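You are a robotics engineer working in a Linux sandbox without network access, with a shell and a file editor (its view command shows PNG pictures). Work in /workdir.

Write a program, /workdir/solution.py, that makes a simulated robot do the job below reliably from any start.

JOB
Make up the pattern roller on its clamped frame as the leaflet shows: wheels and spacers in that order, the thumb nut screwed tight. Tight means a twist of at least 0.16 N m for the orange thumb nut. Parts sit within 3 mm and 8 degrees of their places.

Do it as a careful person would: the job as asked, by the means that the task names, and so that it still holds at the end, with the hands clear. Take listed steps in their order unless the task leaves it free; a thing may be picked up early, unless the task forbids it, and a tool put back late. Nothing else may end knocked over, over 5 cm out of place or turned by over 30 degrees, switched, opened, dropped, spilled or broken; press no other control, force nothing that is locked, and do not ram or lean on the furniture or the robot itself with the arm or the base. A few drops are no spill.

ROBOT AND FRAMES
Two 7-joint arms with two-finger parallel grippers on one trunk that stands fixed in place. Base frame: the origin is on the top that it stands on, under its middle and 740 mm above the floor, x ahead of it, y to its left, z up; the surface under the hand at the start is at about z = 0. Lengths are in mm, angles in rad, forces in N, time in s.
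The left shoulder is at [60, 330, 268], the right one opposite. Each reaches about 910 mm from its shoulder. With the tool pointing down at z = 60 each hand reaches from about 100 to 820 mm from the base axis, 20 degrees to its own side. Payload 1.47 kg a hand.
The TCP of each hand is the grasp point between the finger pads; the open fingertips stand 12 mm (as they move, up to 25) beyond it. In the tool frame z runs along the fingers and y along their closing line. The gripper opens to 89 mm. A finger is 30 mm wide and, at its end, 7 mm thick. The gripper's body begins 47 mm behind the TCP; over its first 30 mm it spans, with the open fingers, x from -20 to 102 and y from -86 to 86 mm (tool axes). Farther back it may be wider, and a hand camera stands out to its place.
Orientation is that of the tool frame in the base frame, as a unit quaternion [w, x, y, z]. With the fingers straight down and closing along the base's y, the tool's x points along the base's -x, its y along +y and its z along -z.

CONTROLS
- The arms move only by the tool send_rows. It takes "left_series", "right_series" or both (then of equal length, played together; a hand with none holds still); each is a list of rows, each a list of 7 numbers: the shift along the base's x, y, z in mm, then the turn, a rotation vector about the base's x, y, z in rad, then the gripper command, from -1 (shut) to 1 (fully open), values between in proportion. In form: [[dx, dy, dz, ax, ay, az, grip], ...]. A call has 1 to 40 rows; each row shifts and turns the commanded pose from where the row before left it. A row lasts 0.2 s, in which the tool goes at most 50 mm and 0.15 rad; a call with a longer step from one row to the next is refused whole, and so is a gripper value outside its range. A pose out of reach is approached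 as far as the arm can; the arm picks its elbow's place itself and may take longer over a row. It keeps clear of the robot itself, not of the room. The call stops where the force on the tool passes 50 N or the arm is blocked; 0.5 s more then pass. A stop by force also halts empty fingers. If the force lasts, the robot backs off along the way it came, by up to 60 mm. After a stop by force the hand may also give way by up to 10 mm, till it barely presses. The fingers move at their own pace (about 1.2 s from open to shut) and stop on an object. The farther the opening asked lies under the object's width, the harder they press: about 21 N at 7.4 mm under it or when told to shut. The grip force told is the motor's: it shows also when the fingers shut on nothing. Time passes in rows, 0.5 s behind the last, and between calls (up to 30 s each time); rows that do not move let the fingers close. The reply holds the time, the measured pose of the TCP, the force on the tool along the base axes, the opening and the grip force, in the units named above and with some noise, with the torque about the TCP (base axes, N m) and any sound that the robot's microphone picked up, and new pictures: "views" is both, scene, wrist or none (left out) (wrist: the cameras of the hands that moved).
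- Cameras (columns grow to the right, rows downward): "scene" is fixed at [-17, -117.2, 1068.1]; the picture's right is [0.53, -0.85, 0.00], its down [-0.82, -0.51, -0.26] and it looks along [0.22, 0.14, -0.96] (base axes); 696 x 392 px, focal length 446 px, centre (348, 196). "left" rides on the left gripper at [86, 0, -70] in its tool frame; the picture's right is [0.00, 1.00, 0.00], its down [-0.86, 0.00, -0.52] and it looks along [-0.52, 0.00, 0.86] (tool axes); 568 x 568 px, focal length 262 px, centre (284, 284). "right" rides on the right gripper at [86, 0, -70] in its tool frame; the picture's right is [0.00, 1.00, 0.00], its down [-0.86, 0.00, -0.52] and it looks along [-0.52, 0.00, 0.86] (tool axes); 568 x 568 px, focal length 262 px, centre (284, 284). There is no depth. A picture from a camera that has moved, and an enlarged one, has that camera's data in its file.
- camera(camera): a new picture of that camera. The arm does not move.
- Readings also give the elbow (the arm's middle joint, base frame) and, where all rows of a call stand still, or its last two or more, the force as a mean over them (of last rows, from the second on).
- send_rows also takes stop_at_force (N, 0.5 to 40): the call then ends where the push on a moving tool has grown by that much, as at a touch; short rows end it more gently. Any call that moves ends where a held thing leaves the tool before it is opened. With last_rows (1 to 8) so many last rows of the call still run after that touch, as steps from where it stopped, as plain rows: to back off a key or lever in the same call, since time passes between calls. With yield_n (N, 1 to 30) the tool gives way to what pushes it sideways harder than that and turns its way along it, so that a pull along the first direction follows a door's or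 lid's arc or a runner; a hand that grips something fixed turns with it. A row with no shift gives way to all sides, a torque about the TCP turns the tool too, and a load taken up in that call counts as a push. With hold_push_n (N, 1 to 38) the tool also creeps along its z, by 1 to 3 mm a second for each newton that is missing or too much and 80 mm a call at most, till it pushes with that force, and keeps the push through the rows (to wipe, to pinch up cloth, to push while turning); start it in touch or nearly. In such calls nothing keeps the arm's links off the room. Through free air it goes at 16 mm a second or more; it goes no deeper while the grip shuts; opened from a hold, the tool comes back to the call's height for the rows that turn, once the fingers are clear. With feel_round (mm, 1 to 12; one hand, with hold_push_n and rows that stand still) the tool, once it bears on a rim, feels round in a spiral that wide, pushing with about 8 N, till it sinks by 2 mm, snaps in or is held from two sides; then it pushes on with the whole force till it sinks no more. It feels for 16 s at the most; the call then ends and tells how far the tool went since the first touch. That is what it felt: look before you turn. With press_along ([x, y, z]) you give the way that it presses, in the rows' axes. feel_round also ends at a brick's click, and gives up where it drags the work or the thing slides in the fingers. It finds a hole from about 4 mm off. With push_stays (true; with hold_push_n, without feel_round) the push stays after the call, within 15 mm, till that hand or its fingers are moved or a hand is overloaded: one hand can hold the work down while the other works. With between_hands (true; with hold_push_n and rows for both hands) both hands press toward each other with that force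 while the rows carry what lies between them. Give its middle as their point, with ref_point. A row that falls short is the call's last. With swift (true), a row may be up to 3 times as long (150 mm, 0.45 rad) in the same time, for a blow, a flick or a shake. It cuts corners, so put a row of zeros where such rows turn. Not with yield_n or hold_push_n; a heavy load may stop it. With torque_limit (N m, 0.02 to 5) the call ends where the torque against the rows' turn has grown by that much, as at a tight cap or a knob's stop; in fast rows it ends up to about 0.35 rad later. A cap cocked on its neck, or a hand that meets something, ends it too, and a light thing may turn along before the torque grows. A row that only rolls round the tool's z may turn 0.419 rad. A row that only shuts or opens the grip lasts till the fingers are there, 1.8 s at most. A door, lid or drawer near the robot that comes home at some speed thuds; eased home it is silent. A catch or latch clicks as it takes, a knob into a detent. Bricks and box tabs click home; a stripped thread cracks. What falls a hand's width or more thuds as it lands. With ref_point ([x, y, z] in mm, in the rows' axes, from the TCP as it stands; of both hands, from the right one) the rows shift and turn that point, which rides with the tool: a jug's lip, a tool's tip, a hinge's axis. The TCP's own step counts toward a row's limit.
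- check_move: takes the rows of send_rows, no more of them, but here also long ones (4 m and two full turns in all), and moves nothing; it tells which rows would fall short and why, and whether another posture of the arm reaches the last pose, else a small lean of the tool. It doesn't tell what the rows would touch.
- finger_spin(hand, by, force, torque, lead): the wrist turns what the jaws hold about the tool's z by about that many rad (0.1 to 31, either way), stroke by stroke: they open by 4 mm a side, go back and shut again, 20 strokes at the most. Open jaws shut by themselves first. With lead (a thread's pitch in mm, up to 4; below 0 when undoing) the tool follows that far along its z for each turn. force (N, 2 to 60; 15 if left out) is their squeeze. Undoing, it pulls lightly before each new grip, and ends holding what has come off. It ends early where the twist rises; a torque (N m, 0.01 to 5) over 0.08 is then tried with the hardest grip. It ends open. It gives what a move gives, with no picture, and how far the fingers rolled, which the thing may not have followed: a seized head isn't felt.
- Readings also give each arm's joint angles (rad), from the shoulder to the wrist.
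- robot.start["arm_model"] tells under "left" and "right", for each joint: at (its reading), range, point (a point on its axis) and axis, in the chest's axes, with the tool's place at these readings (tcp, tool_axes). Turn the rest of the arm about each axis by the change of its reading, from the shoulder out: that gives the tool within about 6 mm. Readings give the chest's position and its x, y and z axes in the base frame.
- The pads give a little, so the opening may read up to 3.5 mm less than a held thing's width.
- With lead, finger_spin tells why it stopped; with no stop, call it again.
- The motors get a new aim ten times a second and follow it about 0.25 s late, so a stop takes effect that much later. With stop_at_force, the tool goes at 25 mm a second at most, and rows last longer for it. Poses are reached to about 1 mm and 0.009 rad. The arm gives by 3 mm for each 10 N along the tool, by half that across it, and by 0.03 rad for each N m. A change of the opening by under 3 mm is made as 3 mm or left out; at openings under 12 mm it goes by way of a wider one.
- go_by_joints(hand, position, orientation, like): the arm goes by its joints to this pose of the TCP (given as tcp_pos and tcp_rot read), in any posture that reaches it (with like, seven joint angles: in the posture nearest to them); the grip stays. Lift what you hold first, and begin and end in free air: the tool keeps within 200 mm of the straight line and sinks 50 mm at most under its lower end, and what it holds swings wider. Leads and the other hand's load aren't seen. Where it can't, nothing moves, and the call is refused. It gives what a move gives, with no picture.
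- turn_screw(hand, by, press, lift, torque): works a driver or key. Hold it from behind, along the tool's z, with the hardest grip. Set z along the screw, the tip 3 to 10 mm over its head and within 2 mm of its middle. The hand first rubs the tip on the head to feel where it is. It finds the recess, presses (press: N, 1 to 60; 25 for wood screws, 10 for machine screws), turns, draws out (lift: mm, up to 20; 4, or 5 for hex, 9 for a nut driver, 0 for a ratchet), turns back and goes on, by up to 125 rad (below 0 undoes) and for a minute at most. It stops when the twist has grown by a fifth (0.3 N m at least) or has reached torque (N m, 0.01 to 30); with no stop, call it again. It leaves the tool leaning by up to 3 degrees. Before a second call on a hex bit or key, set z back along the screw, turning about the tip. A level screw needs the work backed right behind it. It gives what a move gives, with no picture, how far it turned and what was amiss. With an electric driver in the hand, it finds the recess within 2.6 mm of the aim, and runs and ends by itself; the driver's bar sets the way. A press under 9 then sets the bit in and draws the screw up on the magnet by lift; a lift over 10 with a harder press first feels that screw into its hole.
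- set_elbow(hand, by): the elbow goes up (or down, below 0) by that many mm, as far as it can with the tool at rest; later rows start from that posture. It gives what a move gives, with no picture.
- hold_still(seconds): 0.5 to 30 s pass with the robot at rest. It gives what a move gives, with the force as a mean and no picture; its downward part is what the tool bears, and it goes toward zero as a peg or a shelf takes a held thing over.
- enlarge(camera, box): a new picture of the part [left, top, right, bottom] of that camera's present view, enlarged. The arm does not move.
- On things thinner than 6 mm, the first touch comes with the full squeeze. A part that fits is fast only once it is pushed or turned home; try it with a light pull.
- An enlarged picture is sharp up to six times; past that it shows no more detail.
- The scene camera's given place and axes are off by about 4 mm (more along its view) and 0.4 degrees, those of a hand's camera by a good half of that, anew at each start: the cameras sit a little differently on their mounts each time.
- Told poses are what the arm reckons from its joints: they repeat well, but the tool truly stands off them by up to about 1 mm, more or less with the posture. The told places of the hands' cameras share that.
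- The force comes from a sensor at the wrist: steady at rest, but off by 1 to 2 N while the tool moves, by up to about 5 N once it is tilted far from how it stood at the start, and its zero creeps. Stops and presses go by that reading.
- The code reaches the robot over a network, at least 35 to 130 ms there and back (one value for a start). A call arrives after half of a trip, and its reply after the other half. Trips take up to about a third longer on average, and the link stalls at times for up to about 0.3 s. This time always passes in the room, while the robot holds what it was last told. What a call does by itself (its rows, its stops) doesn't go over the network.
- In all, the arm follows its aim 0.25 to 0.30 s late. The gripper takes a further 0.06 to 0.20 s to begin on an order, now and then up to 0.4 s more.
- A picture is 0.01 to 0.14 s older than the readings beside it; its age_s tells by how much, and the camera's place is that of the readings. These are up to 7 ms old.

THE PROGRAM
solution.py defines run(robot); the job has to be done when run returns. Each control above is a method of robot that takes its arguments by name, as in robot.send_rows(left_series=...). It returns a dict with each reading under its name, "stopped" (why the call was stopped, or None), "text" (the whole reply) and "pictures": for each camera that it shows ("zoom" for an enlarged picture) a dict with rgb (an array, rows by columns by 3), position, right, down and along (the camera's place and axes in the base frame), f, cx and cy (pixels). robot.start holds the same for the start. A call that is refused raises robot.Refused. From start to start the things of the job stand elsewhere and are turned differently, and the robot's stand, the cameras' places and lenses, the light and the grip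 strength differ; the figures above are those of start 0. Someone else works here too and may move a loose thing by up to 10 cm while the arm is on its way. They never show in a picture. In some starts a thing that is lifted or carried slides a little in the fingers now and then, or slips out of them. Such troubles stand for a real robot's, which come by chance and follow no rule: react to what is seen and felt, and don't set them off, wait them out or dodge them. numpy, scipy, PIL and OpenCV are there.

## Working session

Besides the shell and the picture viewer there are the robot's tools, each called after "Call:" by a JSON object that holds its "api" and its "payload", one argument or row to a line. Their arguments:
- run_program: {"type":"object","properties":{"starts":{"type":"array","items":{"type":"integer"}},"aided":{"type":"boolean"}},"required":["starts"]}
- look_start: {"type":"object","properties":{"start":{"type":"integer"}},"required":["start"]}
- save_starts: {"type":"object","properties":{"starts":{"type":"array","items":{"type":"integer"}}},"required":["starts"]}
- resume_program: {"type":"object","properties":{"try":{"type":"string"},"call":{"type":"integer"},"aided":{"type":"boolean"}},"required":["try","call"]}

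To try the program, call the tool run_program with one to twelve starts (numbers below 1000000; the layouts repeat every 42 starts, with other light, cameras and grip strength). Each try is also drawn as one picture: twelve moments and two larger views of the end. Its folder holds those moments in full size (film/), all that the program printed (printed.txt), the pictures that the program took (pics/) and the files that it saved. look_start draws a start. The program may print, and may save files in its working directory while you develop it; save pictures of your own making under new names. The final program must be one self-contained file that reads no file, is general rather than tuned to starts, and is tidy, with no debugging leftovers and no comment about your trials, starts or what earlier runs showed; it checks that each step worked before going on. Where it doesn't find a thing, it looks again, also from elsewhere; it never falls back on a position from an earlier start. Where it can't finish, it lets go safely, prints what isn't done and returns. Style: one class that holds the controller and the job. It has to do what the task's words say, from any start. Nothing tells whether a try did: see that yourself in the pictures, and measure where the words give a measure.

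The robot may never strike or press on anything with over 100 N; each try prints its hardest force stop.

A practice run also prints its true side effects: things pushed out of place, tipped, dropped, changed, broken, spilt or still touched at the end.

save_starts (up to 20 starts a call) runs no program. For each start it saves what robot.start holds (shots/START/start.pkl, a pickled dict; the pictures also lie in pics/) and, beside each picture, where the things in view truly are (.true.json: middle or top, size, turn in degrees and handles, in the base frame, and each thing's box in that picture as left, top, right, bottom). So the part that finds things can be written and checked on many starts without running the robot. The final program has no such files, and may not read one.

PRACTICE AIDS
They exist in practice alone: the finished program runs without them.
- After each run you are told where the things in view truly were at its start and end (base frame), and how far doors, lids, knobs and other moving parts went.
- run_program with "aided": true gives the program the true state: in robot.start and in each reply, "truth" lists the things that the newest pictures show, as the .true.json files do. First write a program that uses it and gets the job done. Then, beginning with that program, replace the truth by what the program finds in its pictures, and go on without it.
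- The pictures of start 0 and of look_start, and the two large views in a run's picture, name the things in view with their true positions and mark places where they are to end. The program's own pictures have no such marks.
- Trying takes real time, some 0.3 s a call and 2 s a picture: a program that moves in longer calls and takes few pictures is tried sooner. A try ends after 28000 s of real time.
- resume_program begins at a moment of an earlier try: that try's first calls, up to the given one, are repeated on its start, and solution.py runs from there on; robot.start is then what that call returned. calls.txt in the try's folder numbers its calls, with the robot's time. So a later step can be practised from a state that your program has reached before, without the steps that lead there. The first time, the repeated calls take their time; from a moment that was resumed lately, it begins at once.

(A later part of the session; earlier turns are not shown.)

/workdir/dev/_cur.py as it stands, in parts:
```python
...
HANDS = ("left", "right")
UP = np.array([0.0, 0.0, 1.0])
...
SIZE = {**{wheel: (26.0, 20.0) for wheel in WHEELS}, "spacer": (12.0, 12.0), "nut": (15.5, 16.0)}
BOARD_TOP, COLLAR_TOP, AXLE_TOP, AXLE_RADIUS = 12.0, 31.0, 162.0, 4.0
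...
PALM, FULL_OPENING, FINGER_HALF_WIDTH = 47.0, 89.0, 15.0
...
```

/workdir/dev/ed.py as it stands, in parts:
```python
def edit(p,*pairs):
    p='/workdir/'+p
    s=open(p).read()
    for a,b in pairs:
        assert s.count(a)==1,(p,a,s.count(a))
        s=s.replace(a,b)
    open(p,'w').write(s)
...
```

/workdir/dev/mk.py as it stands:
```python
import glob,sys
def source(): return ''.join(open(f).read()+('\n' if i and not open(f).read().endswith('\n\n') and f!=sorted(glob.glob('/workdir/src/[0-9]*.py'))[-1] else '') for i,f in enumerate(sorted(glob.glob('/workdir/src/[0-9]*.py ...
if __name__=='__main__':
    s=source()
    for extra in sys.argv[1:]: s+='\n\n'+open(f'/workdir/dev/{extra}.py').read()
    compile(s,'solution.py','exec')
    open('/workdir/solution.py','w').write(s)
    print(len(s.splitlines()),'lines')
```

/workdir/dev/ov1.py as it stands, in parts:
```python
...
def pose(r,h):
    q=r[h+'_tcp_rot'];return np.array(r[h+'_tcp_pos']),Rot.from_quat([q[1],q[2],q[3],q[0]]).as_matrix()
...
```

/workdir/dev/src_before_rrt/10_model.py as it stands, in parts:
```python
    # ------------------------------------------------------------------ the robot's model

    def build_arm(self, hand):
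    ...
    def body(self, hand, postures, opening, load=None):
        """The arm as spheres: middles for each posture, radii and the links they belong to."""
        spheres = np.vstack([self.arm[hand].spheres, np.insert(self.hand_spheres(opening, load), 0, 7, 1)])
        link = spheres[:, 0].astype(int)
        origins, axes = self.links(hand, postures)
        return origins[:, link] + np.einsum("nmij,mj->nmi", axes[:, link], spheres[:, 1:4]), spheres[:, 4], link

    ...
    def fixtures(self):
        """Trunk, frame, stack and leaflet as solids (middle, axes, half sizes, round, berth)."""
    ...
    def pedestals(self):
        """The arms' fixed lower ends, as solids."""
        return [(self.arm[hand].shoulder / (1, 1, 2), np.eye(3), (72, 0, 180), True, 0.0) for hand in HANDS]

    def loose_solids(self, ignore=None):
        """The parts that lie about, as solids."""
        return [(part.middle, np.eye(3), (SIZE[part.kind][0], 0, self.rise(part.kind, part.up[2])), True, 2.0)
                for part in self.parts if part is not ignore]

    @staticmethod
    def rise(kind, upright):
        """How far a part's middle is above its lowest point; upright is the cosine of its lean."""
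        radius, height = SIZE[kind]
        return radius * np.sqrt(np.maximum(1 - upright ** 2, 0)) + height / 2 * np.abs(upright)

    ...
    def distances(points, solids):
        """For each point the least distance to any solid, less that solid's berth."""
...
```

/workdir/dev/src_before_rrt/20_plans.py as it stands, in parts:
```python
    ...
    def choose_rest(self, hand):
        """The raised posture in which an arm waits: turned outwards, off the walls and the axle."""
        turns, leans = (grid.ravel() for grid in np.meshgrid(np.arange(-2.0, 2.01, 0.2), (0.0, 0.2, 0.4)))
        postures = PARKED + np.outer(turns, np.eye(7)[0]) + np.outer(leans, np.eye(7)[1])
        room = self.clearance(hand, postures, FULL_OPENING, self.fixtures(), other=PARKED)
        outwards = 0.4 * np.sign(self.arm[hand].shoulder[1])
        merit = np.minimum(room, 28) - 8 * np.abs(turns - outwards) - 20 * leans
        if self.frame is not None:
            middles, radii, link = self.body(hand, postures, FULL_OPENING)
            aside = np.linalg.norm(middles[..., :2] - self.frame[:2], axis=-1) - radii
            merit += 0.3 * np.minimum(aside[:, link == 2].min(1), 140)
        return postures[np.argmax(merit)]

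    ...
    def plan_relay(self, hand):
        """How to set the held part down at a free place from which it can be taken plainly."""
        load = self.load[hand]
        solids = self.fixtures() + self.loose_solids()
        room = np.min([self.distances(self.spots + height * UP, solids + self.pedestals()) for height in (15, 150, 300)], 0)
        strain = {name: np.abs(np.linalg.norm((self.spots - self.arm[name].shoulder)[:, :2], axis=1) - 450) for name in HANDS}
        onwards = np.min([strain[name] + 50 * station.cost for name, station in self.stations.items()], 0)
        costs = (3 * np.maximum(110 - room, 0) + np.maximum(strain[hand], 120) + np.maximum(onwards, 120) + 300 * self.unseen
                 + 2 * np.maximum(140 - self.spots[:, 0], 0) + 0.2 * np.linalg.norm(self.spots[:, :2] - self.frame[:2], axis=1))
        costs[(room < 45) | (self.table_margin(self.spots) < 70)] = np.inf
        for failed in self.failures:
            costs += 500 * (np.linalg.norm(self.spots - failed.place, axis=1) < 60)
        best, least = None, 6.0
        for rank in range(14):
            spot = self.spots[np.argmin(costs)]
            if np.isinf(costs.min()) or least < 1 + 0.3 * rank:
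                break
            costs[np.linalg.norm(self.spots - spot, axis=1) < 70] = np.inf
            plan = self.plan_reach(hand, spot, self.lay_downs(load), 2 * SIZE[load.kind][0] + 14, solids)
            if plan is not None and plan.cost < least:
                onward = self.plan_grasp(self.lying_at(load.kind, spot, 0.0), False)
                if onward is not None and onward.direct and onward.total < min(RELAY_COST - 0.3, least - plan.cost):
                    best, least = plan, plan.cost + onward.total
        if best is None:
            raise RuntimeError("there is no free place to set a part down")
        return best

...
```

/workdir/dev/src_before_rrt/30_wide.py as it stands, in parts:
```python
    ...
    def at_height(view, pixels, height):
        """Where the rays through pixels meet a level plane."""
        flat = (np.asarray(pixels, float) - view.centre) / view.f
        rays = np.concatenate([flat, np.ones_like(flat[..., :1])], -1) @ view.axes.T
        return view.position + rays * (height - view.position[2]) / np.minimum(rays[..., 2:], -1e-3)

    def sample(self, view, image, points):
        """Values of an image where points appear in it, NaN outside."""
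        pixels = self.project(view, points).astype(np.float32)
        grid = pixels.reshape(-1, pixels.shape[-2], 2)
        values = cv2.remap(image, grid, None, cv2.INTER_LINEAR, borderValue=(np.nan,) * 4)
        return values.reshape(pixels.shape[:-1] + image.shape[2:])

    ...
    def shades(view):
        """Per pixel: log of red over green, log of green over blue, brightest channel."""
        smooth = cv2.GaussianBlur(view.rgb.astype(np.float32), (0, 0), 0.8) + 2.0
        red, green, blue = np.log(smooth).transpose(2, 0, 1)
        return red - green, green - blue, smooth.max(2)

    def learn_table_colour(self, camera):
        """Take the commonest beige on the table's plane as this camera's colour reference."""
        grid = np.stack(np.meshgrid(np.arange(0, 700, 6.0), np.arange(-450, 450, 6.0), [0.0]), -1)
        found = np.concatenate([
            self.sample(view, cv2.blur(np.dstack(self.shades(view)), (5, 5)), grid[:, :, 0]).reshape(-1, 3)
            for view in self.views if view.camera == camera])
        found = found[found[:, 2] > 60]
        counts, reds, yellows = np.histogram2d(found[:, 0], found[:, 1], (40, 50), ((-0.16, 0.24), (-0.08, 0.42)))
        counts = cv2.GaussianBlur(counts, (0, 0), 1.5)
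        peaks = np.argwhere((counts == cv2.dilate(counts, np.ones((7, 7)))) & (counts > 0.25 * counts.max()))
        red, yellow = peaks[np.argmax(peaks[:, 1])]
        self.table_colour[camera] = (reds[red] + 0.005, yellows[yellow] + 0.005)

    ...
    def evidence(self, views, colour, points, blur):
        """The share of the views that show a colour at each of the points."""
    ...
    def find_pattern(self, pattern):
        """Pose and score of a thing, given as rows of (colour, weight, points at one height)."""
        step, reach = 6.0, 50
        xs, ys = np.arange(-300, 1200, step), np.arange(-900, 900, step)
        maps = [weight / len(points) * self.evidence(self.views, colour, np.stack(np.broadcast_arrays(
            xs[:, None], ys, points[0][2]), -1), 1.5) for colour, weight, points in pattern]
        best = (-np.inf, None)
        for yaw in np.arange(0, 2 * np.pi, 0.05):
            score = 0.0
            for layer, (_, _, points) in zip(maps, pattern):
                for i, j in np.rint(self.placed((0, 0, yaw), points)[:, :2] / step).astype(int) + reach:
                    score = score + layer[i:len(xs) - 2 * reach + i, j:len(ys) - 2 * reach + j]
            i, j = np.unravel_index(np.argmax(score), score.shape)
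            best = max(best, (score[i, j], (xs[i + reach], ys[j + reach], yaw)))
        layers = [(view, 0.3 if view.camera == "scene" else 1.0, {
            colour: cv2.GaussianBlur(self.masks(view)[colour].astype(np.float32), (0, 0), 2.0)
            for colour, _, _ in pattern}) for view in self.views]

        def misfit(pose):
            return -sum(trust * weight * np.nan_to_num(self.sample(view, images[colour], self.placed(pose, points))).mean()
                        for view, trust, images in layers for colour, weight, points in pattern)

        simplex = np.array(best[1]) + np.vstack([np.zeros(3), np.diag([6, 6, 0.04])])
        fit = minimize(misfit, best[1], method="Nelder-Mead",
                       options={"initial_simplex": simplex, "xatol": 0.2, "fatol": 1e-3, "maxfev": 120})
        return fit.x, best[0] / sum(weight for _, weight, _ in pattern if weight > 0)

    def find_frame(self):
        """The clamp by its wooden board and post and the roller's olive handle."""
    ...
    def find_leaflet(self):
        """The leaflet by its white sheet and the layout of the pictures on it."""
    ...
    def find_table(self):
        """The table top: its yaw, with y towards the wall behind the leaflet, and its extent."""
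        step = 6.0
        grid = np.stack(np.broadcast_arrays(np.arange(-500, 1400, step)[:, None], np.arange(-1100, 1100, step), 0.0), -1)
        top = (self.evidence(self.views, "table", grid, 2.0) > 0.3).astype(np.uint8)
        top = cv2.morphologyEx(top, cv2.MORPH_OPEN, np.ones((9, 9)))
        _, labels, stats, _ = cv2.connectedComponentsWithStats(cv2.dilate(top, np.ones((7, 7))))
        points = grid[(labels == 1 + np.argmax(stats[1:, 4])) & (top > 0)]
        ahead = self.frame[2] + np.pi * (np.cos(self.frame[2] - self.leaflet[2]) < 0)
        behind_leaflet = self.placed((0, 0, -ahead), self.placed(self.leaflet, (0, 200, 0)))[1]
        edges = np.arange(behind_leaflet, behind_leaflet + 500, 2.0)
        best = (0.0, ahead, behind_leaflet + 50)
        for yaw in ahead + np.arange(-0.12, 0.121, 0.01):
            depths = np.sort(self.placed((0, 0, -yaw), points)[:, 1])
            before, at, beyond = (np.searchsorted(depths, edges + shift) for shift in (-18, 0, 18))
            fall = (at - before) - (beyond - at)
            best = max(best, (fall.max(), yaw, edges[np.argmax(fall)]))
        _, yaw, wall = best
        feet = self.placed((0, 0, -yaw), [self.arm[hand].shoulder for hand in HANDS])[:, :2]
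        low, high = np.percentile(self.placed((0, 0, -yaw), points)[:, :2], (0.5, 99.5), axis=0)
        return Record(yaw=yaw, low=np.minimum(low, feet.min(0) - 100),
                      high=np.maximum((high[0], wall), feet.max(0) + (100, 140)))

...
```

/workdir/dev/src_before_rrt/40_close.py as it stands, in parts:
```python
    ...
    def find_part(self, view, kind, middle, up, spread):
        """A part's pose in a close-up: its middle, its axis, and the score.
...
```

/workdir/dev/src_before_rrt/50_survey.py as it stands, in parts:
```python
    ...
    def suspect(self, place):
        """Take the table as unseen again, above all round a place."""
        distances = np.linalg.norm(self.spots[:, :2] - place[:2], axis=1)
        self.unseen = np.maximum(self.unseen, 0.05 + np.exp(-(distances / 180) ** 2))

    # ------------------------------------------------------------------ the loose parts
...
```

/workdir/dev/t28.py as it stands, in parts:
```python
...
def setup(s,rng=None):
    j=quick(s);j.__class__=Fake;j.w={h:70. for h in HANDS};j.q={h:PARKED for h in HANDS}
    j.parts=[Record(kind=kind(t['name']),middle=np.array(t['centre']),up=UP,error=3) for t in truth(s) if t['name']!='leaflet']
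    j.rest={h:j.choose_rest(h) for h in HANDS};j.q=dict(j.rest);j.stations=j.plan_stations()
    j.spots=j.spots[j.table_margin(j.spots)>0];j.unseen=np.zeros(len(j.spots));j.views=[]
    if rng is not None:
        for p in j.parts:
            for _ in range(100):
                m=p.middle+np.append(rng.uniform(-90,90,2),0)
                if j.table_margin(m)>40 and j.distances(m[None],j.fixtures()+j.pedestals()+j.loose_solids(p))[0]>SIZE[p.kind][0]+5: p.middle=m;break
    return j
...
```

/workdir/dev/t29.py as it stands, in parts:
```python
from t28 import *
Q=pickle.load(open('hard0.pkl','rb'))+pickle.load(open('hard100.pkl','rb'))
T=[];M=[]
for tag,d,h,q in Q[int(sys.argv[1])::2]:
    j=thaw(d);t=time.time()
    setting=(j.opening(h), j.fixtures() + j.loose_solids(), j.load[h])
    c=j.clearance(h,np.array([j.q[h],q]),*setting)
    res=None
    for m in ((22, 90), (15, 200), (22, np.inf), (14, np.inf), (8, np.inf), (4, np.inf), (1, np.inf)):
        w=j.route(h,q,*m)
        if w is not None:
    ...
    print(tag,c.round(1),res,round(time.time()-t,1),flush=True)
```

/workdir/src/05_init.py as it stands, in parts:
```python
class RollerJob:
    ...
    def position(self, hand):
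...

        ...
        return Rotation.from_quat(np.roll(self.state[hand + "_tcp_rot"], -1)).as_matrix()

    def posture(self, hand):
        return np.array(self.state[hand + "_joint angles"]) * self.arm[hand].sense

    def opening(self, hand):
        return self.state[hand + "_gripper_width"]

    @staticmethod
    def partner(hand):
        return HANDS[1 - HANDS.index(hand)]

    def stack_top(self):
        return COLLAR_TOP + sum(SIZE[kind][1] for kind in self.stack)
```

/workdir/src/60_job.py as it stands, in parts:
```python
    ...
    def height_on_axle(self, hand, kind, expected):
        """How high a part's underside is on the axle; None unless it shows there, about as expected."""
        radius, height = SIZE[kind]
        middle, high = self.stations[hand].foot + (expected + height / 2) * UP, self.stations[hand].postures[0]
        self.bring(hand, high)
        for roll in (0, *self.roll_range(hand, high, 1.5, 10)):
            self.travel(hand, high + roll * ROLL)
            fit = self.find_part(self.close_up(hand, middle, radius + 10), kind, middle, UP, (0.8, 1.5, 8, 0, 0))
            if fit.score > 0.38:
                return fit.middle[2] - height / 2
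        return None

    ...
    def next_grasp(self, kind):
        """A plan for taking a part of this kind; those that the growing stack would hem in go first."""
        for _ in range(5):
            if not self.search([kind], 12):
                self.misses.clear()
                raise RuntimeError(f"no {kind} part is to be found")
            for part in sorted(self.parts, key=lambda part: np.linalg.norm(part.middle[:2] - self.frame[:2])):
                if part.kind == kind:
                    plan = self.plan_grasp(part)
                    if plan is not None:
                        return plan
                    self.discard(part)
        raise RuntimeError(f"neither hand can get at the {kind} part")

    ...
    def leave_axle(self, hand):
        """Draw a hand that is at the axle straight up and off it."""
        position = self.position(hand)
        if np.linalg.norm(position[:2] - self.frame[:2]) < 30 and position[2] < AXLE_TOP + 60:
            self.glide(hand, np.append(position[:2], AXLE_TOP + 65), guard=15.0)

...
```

View /workdir/runs/027_start102/film.png

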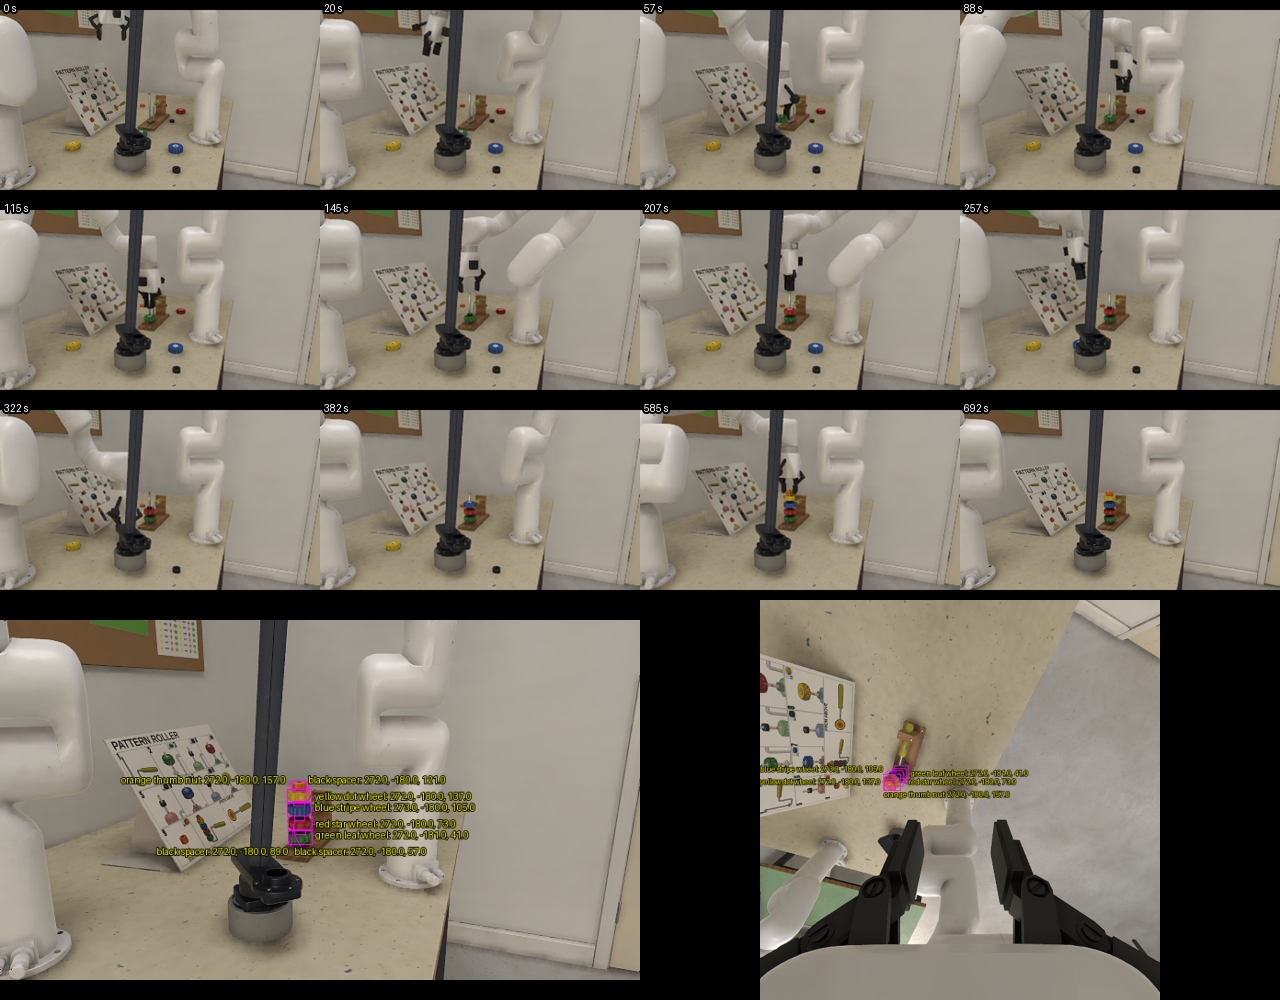

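```bash
cd /workdir; awk 'length>120{print FILENAME":"FNR": "$0}' src/*.py; python3 -m pyflakes --version 2>&1 | head -1; python3 dev/mk.py; python3 - <<'E'
import re,ast
s=open('/workdir/solution.py').read()
t=ast.parse(s)
names=[n.name for n in ast.walk(t) if isinstance(n,ast.FunctionDef)]+re.findall(r'\b[A-Z][A-Z_]{2,}\b',s)+re.findall(r'self\.(\w+)',s)
for n in sorted(set(names)):
    if len(re.findall(r'\b'+n+r'\b',s))<2: print('once',n)
for f in ast.walk(t):
    if isinstance(f,ast.FunctionDef):
        st={n.id for n in ast.walk(f) if isinstance(n,ast.Name) and isinstance(n.ctx,ast.Store)}|{a.arg for a in f.args.args}
        ld={n.id for n in ast.walk(f) if isinstance(n,ast.Name) and isinstance(n.ctx,ast.Load)}
        if st-ld-{'_'}: print(f.name,st-ld-{'_'})
print([ (f.name) for f in ast.walk(t) if isinstance(f,ast.FunctionDef) and not ast.get_docstring(f)])
E
grep -n -B2 "# -----" solution.py | grep -v "^--$" | awk -F'[-:]' '{print}' | cut -c1-60 | grep -B1 "# ---" | grep -v "# ---" | grep -v "^--$"
```

```text
src/05_init.py:25:         self.spots = np.stack(np.meshgrid(np.arange(-200, 1000, 20.0), np.arange(-900, 900, 20.0), 0.0), -1).reshape(-1, 3)
src/10_model.py:178:             gaps = np.minimum(gaps, np.minimum(local - self.table.low + 250, self.table.high + (250, 0) - local).min(-1))
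src/10_model.py:181:         others, other_radii, other_link = self.body(partner, self.posture(partner) if other is None else other, FULL_OPENING)
src/20_plans.py:96:         heading, tilt = (grid.ravel() for grid in np.meshgrid(np.arange(24) * np.pi / 12, best * np.array([1, 0.85, 0.7])))
src/20_plans.py:153:         room = np.min([self.distances(self.spots + height * UP, solids + self.pedestals()) for height in (15, 150, 300)], 0)
src/20_plans.py:154:         strain = {name: np.abs(np.linalg.norm((self.spots - self.arm[name].shoulder)[:, :2], axis=1) - 450) for name in HANDS}
src/20_plans.py:156:         costs = (3 * np.maximum(110 - room, 0) + np.maximum(strain[hand], 120) + np.maximum(onwards, 120) + 300 * self.unseen
src/20_plans.py:157:                  + 2 * np.maximum(140 - self.spots[:, 0], 0) + 0.2 * np.linalg.norm(self.spots[:, :2] - self.frame[:2], axis=1))
src/30_wide.py:147:             return -sum(trust * weight * np.nan_to_num(self.sample(view, images[colour], self.placed(pose, points))).mean()
src/30_wide.py:187:         grid = np.stack(np.broadcast_arrays(np.arange(-500, 1400, step)[:, None], np.arange(-1100, 1100, step), 0.0), -1)
src/40_close.py:97:         fits = [self.find_part(view, kind, self.at_height(view, pixel, self.rise(kind, up[2]) + propped * BOARD_TOP / 2),
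src/50_survey.py:36:         self.frame, self.leaflet = (pose if score > 0.33 else None for pose, score in (self.find_frame(), self.find_leaflet()))
src/60_job.py:131:             return self.hand_room(plan.path + shift, plan.axes, plan.opening, self.fixtures() + self.loose_solids(part)).min()
src/60_job.py:339:             print(f"Not done: {trouble}.  The axle holds {', '.join(self.stack) or 'nothing'}; the nut is not known to be tight.")
python3.13: No module named pyflakes
1574 lines
once CHAIN_APPROX_SIMPLE
once MORPH_CLOSE
once MORPH_OPEN
once RETR_EXTERNAL
once TCP
once __init__
find_part {'radius'}
['run', '__init__', 'position', 'axes', 'posture', 'opening', 'partner', 'stack_top', 'wrapped', 'set_opening', 'look', 'forget', 'run', 'free', 'advance', 'passable', 'grow', 'branch', 'misfit', 'turns', 'outline', 'outline', 'known', 'misfits', 'room']
124-
152-
264-
366-
555-
735-
849-
947-
1070-
1152-
1230-
1288-
1411-
```

```bash
cd /workdir/dev; grep -n "self.fixtures() + self.loose_solids" ../src/*.py | cut -c1-150; cat > e6.py <<'E'
from ed import *
import glob,re
edit('src/05_init.py',('''        self.spots = np.stack(np.meshgrid(np.arange(-200, 1000, 20.0), np.arange(-900, 900, 20.0), 0.0), -1).reshape(-1, 3)
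''','''        self.spots = self.lattice(np.arange(-200, 1000, 20.0), np.arange(-900, 900, 20.0)).reshape(-1, 3)
'''))
edit('src/10_model.py',
('''            gaps = np.minimum(gaps, np.minimum(local - self.table.low + 250, self.table.high + (250, 0) - local).min(-1))
''','''            walls = np.minimum(local - self.table.low + 250, self.table.high + (250, 0) - local)
            gaps = np.minimum(gaps, walls.min(-1))
'''),
('''        others, other_radii, other_link = self.body(partner, self.posture(partner) if other is None else other, FULL_OPENING)
''','''        other = self.posture(partner) if other is None else other
        others, other_radii, other_link = self.body(partner, other, FULL_OPENING)
'''),
('''    def loose_solids(self, ignore=None):
        """The parts that lie about, as solids."""
        return [(part.middle, np.eye(3), (SIZE[part.kind][0], 0, self.rise(part.kind, part.up[2])), True, 2.0)
                for part in self.parts if part is not ignore]
''','''    def obstacles(self, ignore=None):
        """The fixtures and the parts that lie about, as solids."""
        return self.fixtures() + [
            (part.middle, np.eye(3), (SIZE[part.kind][0], 0, self.rise(part.kind, part.up[2])), True, 2.0)
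            for part in self.parts if part is not ignore]
'''))
edit('src/20_plans.py',
('''        heading, tilt = (grid.ravel() for grid in np.meshgrid(np.arange(24) * np.pi / 12, best * np.array([1, 0.85, 0.7])))
''','''        heading, tilt = np.tile(np.arange(24) * np.pi / 12, 3), best * np.repeat((1, 0.85, 0.7), 24)
'''),
('''        room = np.min([self.distances(self.spots + height * UP, solids + self.pedestals()) for height in (15, 150, 300)], 0)
        strain = {name: np.abs(np.linalg.norm((self.spots - self.arm[name].shoulder)[:, :2], axis=1) - 450) for name in HANDS}
''','''        room = self.distances(self.spots[:, None] + np.outer((15, 150, 300), UP), solids + self.pedestals()).min(1)
        strain = {name: np.abs(self.apart(self.spots, self.arm[name].shoulder) - 450) for name in HANDS}
'''),
('''        costs = (3 * np.maximum(110 - room, 0) + np.maximum(strain[hand], 120) + np.maximum(onwards, 120) + 300 * self.unseen
                 + 2 * np.maximum(140 - self.spots[:, 0], 0) + 0.2 * np.linalg.norm(self.spots[:, :2] - self.frame[:2], axis=1))
''','''        costs = (3 * np.maximum(110 - room, 0) + np.maximum(strain[hand], 120) + np.maximum(onwards, 120)
                 + 300 * self.unseen + 2 * np.maximum(140 - self.spots[:, 0], 0)
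                 + 0.2 * self.apart(self.spots, self.frame))
'''),
('500 * (np.linalg.norm(self.spots - failed.place, axis=1) < 60)','500 * (self.apart(self.spots, failed.place) < 60)'),
('costs[np.linalg.norm(self.spots - spot, axis=1) < 70]','costs[self.apart(self.spots, spot) < 70]'),
('aside = np.linalg.norm(middles[..., :2] - self.frame[:2], axis=-1) - radii','aside = self.apart(middles, self.frame) - radii'))
edit('src/30_wide.py',
('''            return -sum(trust * weight * np.nan_to_num(self.sample(view, images[colour], self.placed(pose, points))).mean()
                        for view, trust, images in layers for colour, weight, points in pattern)
''','''            return -sum(
                trust * weight * np.nan_to_num(self.sample(view, images[colour], self.placed(pose, points))).mean()
                for view, trust, images in layers for colour, weight, points in pattern)
'''),
('''        step = 6.0
        grid = np.stack(np.broadcast_arrays(np.arange(-500, 1400, step)[:, None], np.arange(-1100, 1100, step), 0.0), -1)
''','''        grid = self.lattice(np.arange(-500, 1400, 6.0), np.arange(-1100, 1100, 6.0))
'''),
('''        maps = [weight / len(points) * self.evidence(self.views, colour, np.stack(np.broadcast_arrays(
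            xs[:, None], ys, points[0][2]), -1), 1.5) for colour, weight, points in pattern]
''','''        maps = [weight / len(points) * self.evidence(self.views, colour, self.lattice(xs, ys, points[0][2]), 1.5)
                for colour, weight, points in pattern]
'''),
('''        grid = np.stack(np.meshgrid(np.arange(0, 700, 6.0), np.arange(-450, 450, 6.0), [0.0]), -1)
        found = np.concatenate([
            self.sample(view, cv2.blur(np.dstack(self.shades(view)), (5, 5)), grid[:, :, 0]).reshape(-1, 3)
''','''        grid = self.lattice(np.arange(0, 700, 6.0), np.arange(-450, 450, 6.0))
        found = np.concatenate([
            self.sample(view, cv2.blur(np.dstack(self.shades(view)), (5, 5)), grid).reshape(-1, 3)
'''),
('''

    @staticmethod
    def ring(count):
        """Evenly spread unit vectors in the level plane."""
        angles = np.arange(count) * 2 * np.pi / count
        return np.stack([np.cos(angles), np.sin(angles), 0 * angles], -1)
''','\n'),
('''    @staticmethod
    def placed(pose, points):
        """Points given in the axes of a thing that stands at pose (x, y, yaw)."""
        return np.asarray(points, float) @ Rotation.from_rotvec(pose[2] * UP).as_matrix().T + [*pose[:2], 0]

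''',''))
edit('src/10_model.py',
('''    @staticmethod
    def turned(axis, angles):
        """Rotation matrices about the x (0), y (1) or z axis (2)."""
        angles = np.asarray(angles, float)
        i, j = (axis + 1) % 3, (axis + 2) % 3
        turns = np.zeros(angles.shape + (3, 3))
        turns[..., axis, axis] = 1
        turns[..., i, i] = turns[..., j, j] = np.cos(angles)
        turns[..., j, i], turns[..., i, j] = np.sin(angles), -np.sin(angles)
        return turns

''',''),
('''    @staticmethod
    def wrapped(angles):
        return (angles + np.pi) % (2 * np.pi) - np.pi

''',''),
('''    # ------------------------------------------------------------------ the robot's model
''','''    # ------------------------------------------------------------------ geometry

    @staticmethod
    def turned(axis, angles):
        """Rotation matrices about the x (0), y (1) or z axis (2)."""
        angles = np.asarray(angles, float)
        i, j = (axis + 1) % 3, (axis + 2) % 3
        turns = np.zeros(angles.shape + (3, 3))
        turns[..., axis, axis] = 1
        turns[..., i, i] = turns[..., j, j] = np.cos(angles)
        turns[..., j, i], turns[..., i, j] = np.sin(angles), -np.sin(angles)
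        return turns

    @staticmethod
    def wrapped(angles):
        return (angles + np.pi) % (2 * np.pi) - np.pi

    @staticmethod
    def placed(pose, points):
        """Points given in the axes of a thing that stands at pose (x, y, yaw)."""
        return np.asarray(points, float) @ Rotation.from_rotvec(pose[2] * UP).as_matrix().T + [*pose[:2], 0]

    @staticmethod
    def apart(points, place):
        """How far points are from a place, seen from above."""
        return np.linalg.norm(points[..., :2] - place[:2], axis=-1)

    @staticmethod
    def lattice(xs, ys, height=0.0):
        """A level grid of points."""
        return np.stack(np.broadcast_arrays(xs[:, None], ys, height), -1)

    @staticmethod
    def ring(count):
        """Evenly spread unit vectors in the level plane."""
        angles = np.arange(count) * 2 * np.pi / count
        return np.stack([np.cos(angles), np.sin(angles), 0 * angles], -1)

    # ------------------------------------------------------------------ the robot's model
'''))
edit('src/40_close.py',
('''        fits = [self.find_part(view, kind, self.at_height(view, pixel, self.rise(kind, up[2]) + propped * BOARD_TOP / 2),
                               up, (6, 6, 6, 0.35, 0.35)) for up in ups]
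''','''        heights = self.rise(kind, ups[:, 2]) + propped * BOARD_TOP / 2
        fits = [self.find_part(view, kind, self.at_height(view, pixel, height), up, (6, 6, 6, 0.35, 0.35))
                for height, up in zip(heights, ups)]
'''),
('''        radius, height = SIZE[kind]
        side = np.sign''','''        height = SIZE[kind][1]
        side = np.sign'''))
edit('src/50_survey.py',
('''        self.frame, self.leaflet = (pose if score > 0.33 else None for pose, score in (self.find_frame(), self.find_leaflet()))
''','''        fits = (self.find_frame(), self.find_leaflet())
        self.frame, self.leaflet = (pose if score > 0.33 else None for pose, score in fits)
'''),
('''        distances = np.linalg.norm(self.spots[:, :2] - place[:2], axis=1)
        self.unseen = np.maximum(self.unseen, 0.05 + np.exp(-(distances / 180) ** 2))
''','''        self.unseen = np.maximum(self.unseen, 0.05 + np.exp(-(self.apart(self.spots, place) / 180) ** 2))
'''))
edit('src/60_job.py',
('''            print(f"Not done: {trouble}.  The axle holds {', '.join(self.stack) or 'nothing'}; the nut is not known to be tight.")
''','''            print(f"Not done: {trouble}.  The axle holds {', '.join(self.stack) or 'nothing'}; "
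                  "the nut is not known to be tight.")
'''),
('key=lambda part: np.linalg.norm(part.middle[:2] - self.frame[:2])','key=lambda part: self.apart(part.middle, self.frame)'),
('if np.linalg.norm(position[:2] - self.frame[:2]) < 30 and','if self.apart(position, self.frame) < 30 and'))
for f in glob.glob('/workdir/src/*.py')+['/workdir/dev/'+n for n in('drop.py','t28.py','t29.py')]:
    s=open(f).read()
    s=re.sub(r'self\.fixtures\(\) ?\+ ?self\.loose_solids\(','self.obstacles(',s).replace('j.fixtures() + j.loose_solids(','j.obstacles(').replace('j.fixtures()+j.pedestals()+j.loose_solids(p)','j.pedestals()+j.obstacles(p)')
    open(f,'w').write(s)
E
python3 e6.py; cd ..; awk 'length>120{print FILENAME":"FNR": "$0}' src/*.py; grep -n loose_solids src/*; python3 dev/mk.py trace; cd dev; timeout 100 python3 t30.py 0 38
```

```text
../src/15_motion.py:38:        setting = (self.opening(hand), self.fixtures() + self.loose_solids(), self.load[hand])
../src/20_plans.py:120:        solids = self.fixtures() + self.loose_solids(part)
../src/20_plans.py:152:        solids = self.fixtures() + self.loose_solids()
../src/40_close.py:90:        solids = self.fixtures() + self.loose_solids(part)
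../src/60_job.py:131:            return self.hand_room(plan.path + shift, plan.axes, plan.opening, self.fixtures() + self.loose_solids(part)).min()
1659 lines
38 7
40 [spacer 1 0.72 242] 14
stage hops len lean leanmax z zmax edge
[[  0.     1.    22.     0.     0.   101.96 117.26 191.68   0.  ]
 [  0.     2.    42.     0.     0.   168.99 227.   335.16   0.  ]
 [  0.     2.    48.     0.03   0.05 178.09 227.   337.21   0.  ]
 [  0.     2.6   67.6    0.05   0.08 190.42 229.99 378.52   0.  ]
 [  0.58   3.    86.76   0.27   0.45 195.29 237.13 412.29   0.  ]
 [  1.     3.    96.     0.44   0.72 196.09 241.77 417.79   0.  ]]
[  0.07   1.8   44.2    0.04   0.07 160.3  206.04 300.09   0.  ]
```

Call:
{"api": "run_program", "payload": {
  "starts": [210,211,212,213,214,215,216,217,218,219,220,221],
  "aided": true
}}

```text
start 210: the program ran to its end; ended at 662 s after 313 calls; force stops 0; side effects: none; picture: runs/028_start210/film.png
truly, at the start (base frame, mm): green leaf wheel middle [133.0, -76.0, 10.0], turned -128.0 degrees; black spacer middle [336.0, 284.0, 6.0], turned 149.0 degrees; red star wheel middle [332.0, -101.0, 10.0], turned -168.0 degrees; black spacer middle [347.0, 31.0, 6.0], turned 140.0 degrees; blue stripe wheel middle [195.0, 318.0, 10.0], turned -33.0 degrees; black spacer middle [197.0, -356.0, 6.0], turned 20.0 degrees; yellow dot wheel middle [302.0, 171.0, 10.0], turned 24.0 degrees; orange thumb nut middle [268.0, -10.0, 8.0], turned 58.0 degrees; leaflet middle [531.0, 103.0, 133.0], turned -93.0 degrees
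truly, at the end (base frame, mm): green leaf wheel middle [215.0, 30.0, 41.0], turned -39.0 degrees; black spacer middle [215.0, 30.0, 89.0], turned -144.0 degrees; red star wheel middle [215.0, 30.0, 73.0], turned -176.0 degrees; black spacer middle [215.0, 30.0, 57.0], turned 130.0 degrees; blue stripe wheel middle [215.0, 30.0, 105.0], turned 137.0 degrees; black spacer middle [215.0, 30.0, 121.0], turned -144.0 degrees; yellow dot wheel middle [215.0, 30.0, 137.0], turned 24.0 degrees; orange thumb nut middle [215.0, 30.0, 157.0], turned 56.0 degrees
The nut took a twist of 0.25 N m.
Done: the axle holds green, spacer, red, spacer, blue, spacer, yellow and the tight nut.

start 211: the program ran to its end; ended at 551 s after 276 calls; force stops 0; side effects: none; picture: runs/028_start211/film.png
truly, at the start (base frame, mm): green leaf wheel middle [335.0, 91.0, 10.0], turned 156.0 degrees; black spacer middle [475.0, 442.0, 6.0], turned 15.0 degrees; red star wheel middle [289.0, 350.0, 10.0], turned 61.0 degrees; black spacer middle [656.0, 312.0, 6.0], turned -84.0 degrees; blue stripe wheel middle [475.0, 341.0, 10.0], turned -102.0 degrees; black spacer middle [190.0, 259.0, 6.0], turned 5.0 degrees; yellow dot wheel middle [535.0, 519.0, 10.0], turned -166.0 degrees; orange thumb nut middle [124.0, 55.0, 8.0], turned 31.0 degrees; leaflet middle [531.0, -25.0, 133.0], turned -155.0 degrees
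truly, at the end (base frame, mm): green leaf wheel middle [314.0, 223.0, 41.0], turned -106.0 degrees; black spacer middle [315.0, 223.0, 89.0], turned 0.0 degrees; red star wheel middle [315.0, 223.0, 73.0], turned 52.0 degrees; black spacer middle [315.0, 223.0, 121.0], turned -106.0 degrees; blue stripe wheel middle [315.0, 223.0, 105.0], turned -125.0 degrees; black spacer middle [315.0, 223.0, 57.0], turned -17.0 degrees; yellow dot wheel middle [315.0, 223.0, 137.0], turned 149.0 degrees; orange thumb nut middle [315.0, 223.0, 157.0], turned 17.0 degrees
The nut took a twist of 0.30 N m.
Done: the axle holds green, spacer, red, spacer, blue, spacer, yellow and the tight nut.

start 212: the program ran to its end; ended at 561 s after 279 calls; force stops 0; side effects: none; picture: runs/028_start212/film.png
truly, at the start (base frame, mm): green leaf wheel middle [190.0, -32.0, 10.0], turned -172.0 degrees; black spacer middle [245.0, 36.0, 6.0], turned -16.0 degrees; red star wheel middle [256.0, -570.0, 10.0], turned 153.0 degrees; black spacer middle [321.0, 154.0, 6.0], turned 132.0 degrees; blue stripe wheel middle [261.0, -72.0, 10.0], turned 179.0 degrees; black spacer middle [141.0, -196.0, 6.0], turned -75.0 degrees; yellow dot wheel middle [294.0, -273.0, 10.0], turned -66.0 degrees; orange thumb nut middle [311.0, -198.0, 8.0], turned -176.0 degrees; leaflet middle [528.0, -274.0, 133.0], turned -82.0 degrees
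truly, at the end (base frame, mm): green leaf wheel middle [215.0, -170.0, 41.0], turned -45.0 degrees; red star wheel middle [215.0, -170.0, 73.0], turned -19.0 degrees; blue stripe wheel middle [215.0, -170.0, 105.0], turned 170.0 degrees; black spacer middle [215.0, -170.0, 57.0], turned 15.0 degrees; yellow dot wheel middle [215.0, -170.0, 137.0], turned -119.0 degrees; orange thumb nut middle [215.0, -170.0, 157.0], turned -180.0 degrees
The nut took a twist of 0.25 N m.
Done: the axle holds green, spacer, red, spacer, blue, spacer, yellow and the tight nut.

start 213: the program ran to its end; ended at 684 s after 321 calls; force stops 0; side effects: none; picture: runs/028_start213/film.png
truly, at the start (base frame, mm): green leaf wheel middle [348.0, 291.0, 10.0], turned 163.0 degrees; black spacer middle [207.0, 60.0, 6.0], turned -137.0 degrees; red star wheel middle [182.0, -41.0, 10.0], turned 156.0 degrees; black spacer middle [274.0, 79.0, 6.0], turned -138.0 degrees; blue stripe wheel middle [341.0, -77.0, 10.0], turned 53.0 degrees; black spacer middle [368.0, -261.0, 6.0], turned -44.0 degrees; yellow dot wheel middle [426.0, 6.0, 10.0], turned 94.0 degrees; orange thumb nut middle [114.0, -193.0, 8.0], turned 74.0 degrees; leaflet middle [595.0, -9.0, 133.0], turned -94.0 degrees
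truly, at the end (base frame, mm): green leaf wheel middle [265.0, -70.0, 41.0], turned -147.0 degrees; black spacer middle [265.0, -70.0, 57.0], turned -106.0 degrees; red star wheel middle [265.0, -70.0, 73.0], turned 80.0 degrees; black spacer middle [265.0, -70.0, 89.0], turned -157.0 degrees; blue stripe wheel middle [265.0, -70.0, 105.0], turned -32.0 degrees; black spacer middle [265.0, -70.0, 121.0], turned -44.0 degrees; yellow dot wheel middle [265.0, -70.0, 137.0], turned 79.0 degrees; orange thumb nut middle [265.0, -70.0, 157.0], turned -100.0 degrees
Trouble: the green part slipped out of the fingers.
Trouble: the green part slipped out of the fingers.
The nut took a twist of 0.32 N m.
Done: the axle holds green, spacer, red, spacer, blue, spacer, yellow and the tight nut.

start 214: the program ran to its end; ended at 600 s after 298 calls; force stops 0; side effects: none; picture: runs/028_start214/film.png
truly, at the start (base frame, mm): green leaf wheel middle [193.0, 370.0, 10.0], turned 141.0 degrees; black spacer middle [287.0, 264.0, 6.0], turned 75.0 degrees; red star wheel middle [254.0, -195.0, 10.0], turned 157.0 degrees; black spacer middle [261.0, 34.0, 6.0], turned -92.0 degrees; blue stripe wheel middle [218.0, 145.0, 10.0], turned 97.0 degrees; yellow dot wheel middle [306.0, -80.0, 10.0], turned -144.0 degrees; orange thumb nut middle [112.0, 70.0, 8.0], turned -170.0 degrees; leaflet middle [501.0, 8.0, 133.0], turned -85.0 degrees
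truly, at the end (base frame, mm): green leaf wheel middle [165.0, -20.0, 41.0], turned -117.0 degrees; red star wheel middle [165.0, -20.0, 73.0], turned 133.0 degrees; blue stripe wheel middle [165.0, -20.0, 105.0], turned 96.0 degrees; yellow dot wheel middle [165.0, -20.0, 137.0], turned -114.0 degrees; orange thumb nut middle [165.0, -20.0, 157.0], turned -25.0 degrees
The nut took a twist of 0.25 N m.
Done: the axle holds green, spacer, red, spacer, blue, spacer, yellow and the tight nut.

start 215: the program ran to its end; ended at 628 s after 301 calls; force stops 0; side effects: none; picture: runs/028_start215/film.png
truly, at the start (base frame, mm): green leaf wheel middle [335.0, 510.0, 10.0], turned 115.0 degrees; black spacer middle [357.0, 426.0, 6.0], turned -31.0 degrees; red star wheel middle [189.0, 274.0, 10.0], turned 78.0 degrees; black spacer middle [273.0, 256.0, 6.0], turned 146.0 degrees; blue stripe wheel middle [567.0, 358.0, 10.0], turned -4.0 degrees; black spacer middle [169.0, -44.0, 6.0], turned 64.0 degrees; yellow dot wheel middle [401.0, 202.0, 10.0], turned -145.0 degrees; orange thumb nut middle [313.0, 95.0, 8.0], turned 98.0 degrees; leaflet middle [585.0, 58.0, 133.0], turned -139.0 degrees
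truly, at the end (base frame, mm): green leaf wheel middle [314.0, 223.0, 41.0], turned -7.0 degrees; black spacer middle [315.0, 223.0, 57.0], turned -137.0 degrees; red star wheel middle [314.0, 223.0, 73.0], turned -36.0 degrees; black spacer middle [314.0, 223.0, 121.0], turned -163.0 degrees; blue stripe wheel middle [315.0, 223.0, 105.0], turned -31.0 degrees; black spacer middle [315.0, 223.0, 89.0], turned 116.0 degrees; yellow dot wheel middle [314.0, 223.0, 137.0], turned 147.0 degrees; orange thumb nut middle [315.0, 223.0, 157.0], turned 151.0 degrees
The nut took a twist of 0.32 N m.
Done: the axle holds green, spacer, red, spacer, blue, spacer, yellow and the tight nut.

start 216: the program ran to its end; ended at 762 s after 391 calls; force stops 0; side effects: none; picture: runs/028_start216/film.png
truly, at the start (base frame, mm): green leaf wheel middle [126.0, -220.0, 10.0], turned -168.0 degrees; black spacer middle [305.0, -78.0, 6.0], turned 26.0 degrees; red star wheel middle [331.0, -345.0, 10.0], turned 170.0 degrees; black spacer middle [308.0, 174.0, 6.0], turned 128.0 degrees; blue stripe wheel middle [32.0, 162.0, 10.0], turned -97.0 degrees; black spacer middle [386.0, -212.0, 6.0], turned -151.0 degrees; yellow dot wheel middle [299.0, -164.0, 10.0], turned 9.0 degrees; orange thumb nut middle [368.0, -72.0, 8.0], turned 161.0 degrees; leaflet middle [543.0, -88.0, 133.0], turned -97.0 degrees
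truly, at the end (base frame, mm): green leaf wheel middle [215.0, -70.0, 41.0], turned 6.0 degrees; black spacer middle [215.0, -70.0, 57.0], turned -23.0 degrees; red star wheel middle [215.0, -70.0, 73.0], turned -54.0 degrees; black spacer middle [215.0, -70.0, 121.0], turned 124.0 degrees; blue stripe wheel middle [215.0, -70.0, 105.0], turned -17.0 degrees; black spacer middle [215.0, -70.0, 89.0], turned -104.0 degrees; yellow dot wheel middle [215.0, -70.0, 137.0], turned -36.0 degrees; orange thumb nut middle [215.0, -70.0, 157.0], turned 152.0 degrees
Trouble: the blue part slipped out of the fingers.
Trouble: the spacer part slipped out of the fingers.
The nut took a twist of 0.27 N m.
Done: the axle holds green, spacer, red, spacer, blue, spacer, yellow and the tight nut.

start 217: the program ran to its end; ended at 663 s after 333 calls; force stops 0; side effects: none; picture: runs/028_start217/film.png
truly, at the start (base frame, mm): green leaf wheel middle [276.0, 90.0, 10.0], turned -178.0 degrees; black spacer middle [539.0, 310.0, 6.0], turned 69.0 degrees; red star wheel middle [165.0, -20.0, 10.0], turned 142.0 degrees; black spacer middle [332.0, 425.0, 6.0], turned 18.0 degrees; blue stripe wheel middle [212.0, 236.0, 10.0], turned 12.0 degrees; black spacer middle [48.0, 172.0, 6.0], turned 29.0 degrees; yellow dot wheel middle [472.0, 441.0, 10.0], turned -101.0 degrees; orange thumb nut middle [115.0, -89.0, 8.0], turned 61.0 degrees; leaflet middle [530.0, 26.0, 133.0], turned -138.0 degrees
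truly, at the end (base frame, mm): green leaf wheel middle [314.0, 223.0, 41.0], turned -106.0 degrees; black spacer middle [314.0, 223.0, 89.0], turned 44.0 degrees; red star wheel middle [315.0, 223.0, 73.0], turned -166.0 degrees; black spacer middle [315.0, 223.0, 57.0], turned -11.0 degrees; blue stripe wheel middle [314.0, 223.0, 105.0], turned -33.0 degrees; black spacer middle [315.0, 223.0, 121.0], turned -2.0 degrees; yellow dot wheel middle [314.0, 223.0, 137.0], turned -116.0 degrees; orange thumb nut middle [315.0, 223.0, 157.0], turned 128.0 degrees
The nut took a twist of 0.26 N m.
Done: the axle holds green, spacer, red, spacer, blue, spacer, yellow and the tight nut.

start 218: the program ran to its end; ended at 624 s after 294 calls; force stops 0; side effects: none; picture: runs/028_start218/film.png
truly, at the start (base frame, mm): green leaf wheel middle [272.0, 487.0, 10.0], turned 46.0 degrees; black spacer middle [673.0, 434.0, 6.0], turned 171.0 degrees; red star wheel middle [208.0, 86.0, 10.0], turned 37.0 degrees; black spacer middle [388.0, 365.0, 6.0], turned -63.0 degrees; blue stripe wheel middle [594.0, 331.0, 10.0], turned -44.0 degrees; black spacer middle [1.0, 110.0, 6.0], turned 129.0 degrees; yellow dot wheel middle [379.0, 125.0, 10.0], turned 136.0 degrees; orange thumb nut middle [198.0, 355.0, 8.0], turned -165.0 degrees; leaflet middle [518.0, 26.0, 133.0], turned -131.0 degrees
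truly, at the end (base frame, mm): green leaf wheel middle [315.0, 294.0, 41.0], turned 10.0 degrees; black spacer middle [314.0, 293.0, 121.0], turned 155.0 degrees; red star wheel middle [315.0, 293.0, 73.0], turned 80.0 degrees; black spacer middle [315.0, 293.0, 57.0], turned -83.0 degrees; blue stripe wheel middle [315.0, 293.0, 105.0], turned -44.0 degrees; black spacer middle [315.0, 294.0, 89.0], turned 172.0 degrees; yellow dot wheel middle [315.0, 294.0, 137.0], turned -96.0 degrees; orange thumb nut middle [315.0, 293.0, 157.0], turned 143.0 degrees
The nut took a twist of 0.41 N m.
Done: the axle holds green, spacer, red, spacer, blue, spacer, yellow and the tight nut.

start 219: the program ran to its end; ended at 705 s after 336 calls; force stops 0; side effects: none; picture: runs/028_start219/film.png
truly, at the start (base frame, mm): green leaf wheel middle [797.0, 73.0, 10.0], turned 109.0 degrees; black spacer middle [888.0, 154.0, 6.0], turned 31.0 degrees; red star wheel middle [270.0, 90.0, 10.0], turned -133.0 degrees; black spacer middle [583.0, -6.0, 6.0], turned 177.0 degrees; blue stripe wheel middle [653.0, 20.0, 10.0], turned -130.0 degrees; black spacer middle [353.0, 8.0, 6.0], turned -28.0 degrees; yellow dot wheel middle [625.0, 114.0, 10.0], turned 174.0 degrees; orange thumb nut middle [503.0, 28.0, 8.0], turned -86.0 degrees; leaflet middle [592.0, -214.0, 133.0], turned -161.0 degrees
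truly, at the end (base frame, mm): green leaf wheel middle [530.0, 85.0, 41.0], turned 107.0 degrees; red star wheel middle [530.0, 85.0, 73.0], turned 19.0 degrees; blue stripe wheel middle [530.0, 85.0, 105.0], turned 86.0 degrees; yellow dot wheel middle [530.0, 85.0, 137.0], turned 109.0 degrees; orange thumb nut middle [530.0, 85.0, 157.0], turned -15.0 degrees
The nut took a twist of 0.24 N m.
Done: the axle holds green, spacer, red, spacer, blue, spacer, yellow and the tight nut.

start 220: the program ran to its end; ended at 667 s after 315 calls; force stops 0; side effects: none; picture: runs/028_start220/film.png
truly, at the start (base frame, mm): green leaf wheel middle [215.0, -18.0, 10.0], turned 47.0 degrees; black spacer middle [357.0, 158.0, 6.0], turned 36.0 degrees; red star wheel middle [307.0, -278.0, 10.0], turned -165.0 degrees; black spacer middle [274.0, 178.0, 6.0], turned -74.0 degrees; blue stripe wheel middle [118.0, 146.0, 10.0], turned -42.0 degrees; black spacer middle [247.0, -375.0, 6.0], turned -90.0 degrees; yellow dot wheel middle [300.0, -141.0, 10.0], turned -5.0 degrees; leaflet middle [500.0, -142.0, 133.0], turned -89.0 degrees
truly, at the end (base frame, mm): green leaf wheel middle [215.0, -170.0, 41.0], turned 120.0 degrees; red star wheel middle [215.0, -170.0, 73.0], turned 151.0 degrees; blue stripe wheel middle [215.0, -170.0, 105.0], turned -56.0 degrees; yellow dot wheel middle [215.0, -170.0, 137.0], turned -49.0 degrees; orange thumb nut middle [215.0, -170.0, 157.0], turned 106.0 degrees
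Trouble: the spacer part slipped out of the fingers.
The nut took a twist of 0.27 N m.
Done: the axle holds green, spacer, red, spacer, blue, spacer, yellow and the tight nut.

start 221: the program ran to its end; ended at 559 s after 273 calls; force stops 0; side effects: none; picture: runs/028_start221/film.png
truly, at the start (base frame, mm): green leaf wheel middle [608.0, 64.0, 10.0], turned -54.0 degrees; black spacer middle [507.0, 27.0, 6.0], turned -61.0 degrees; red star wheel middle [433.0, 198.0, 10.0], turned -71.0 degrees; black spacer middle [813.0, -28.0, 6.0], turned 28.0 degrees; blue stripe wheel middle [719.0, 107.0, 10.0], turned -38.0 degrees; black spacer middle [224.0, 41.0, 6.0], turned 45.0 degrees; yellow dot wheel middle [696.0, 221.0, 10.0], turned -90.0 degrees; orange thumb nut middle [263.0, -32.0, 8.0], turned 168.0 degrees; leaflet middle [518.0, -248.0, 133.0], turned -160.0 degrees
truly, at the end (base frame, mm): green leaf wheel middle [530.0, 85.0, 41.0], turned -88.0 degrees; red star wheel middle [530.0, 85.0, 73.0], turned -88.0 degrees; black spacer middle [530.0, 85.0, 89.0], turned 53.0 degrees; blue stripe wheel middle [530.0, 85.0, 105.0], turned -53.0 degrees; black spacer middle [530.0, 85.0, 121.0], turned 76.0 degrees; yellow dot wheel middle [530.0, 85.0, 137.0], turned -113.0 degrees; orange thumb nut middle [530.0, 85.0, 157.0], turned -161.0 degrees
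The nut took a twist of 0.36 N m.
Done: the axle holds green, spacer, red, spacer, blue, spacer, yellow and the tight nut.
```

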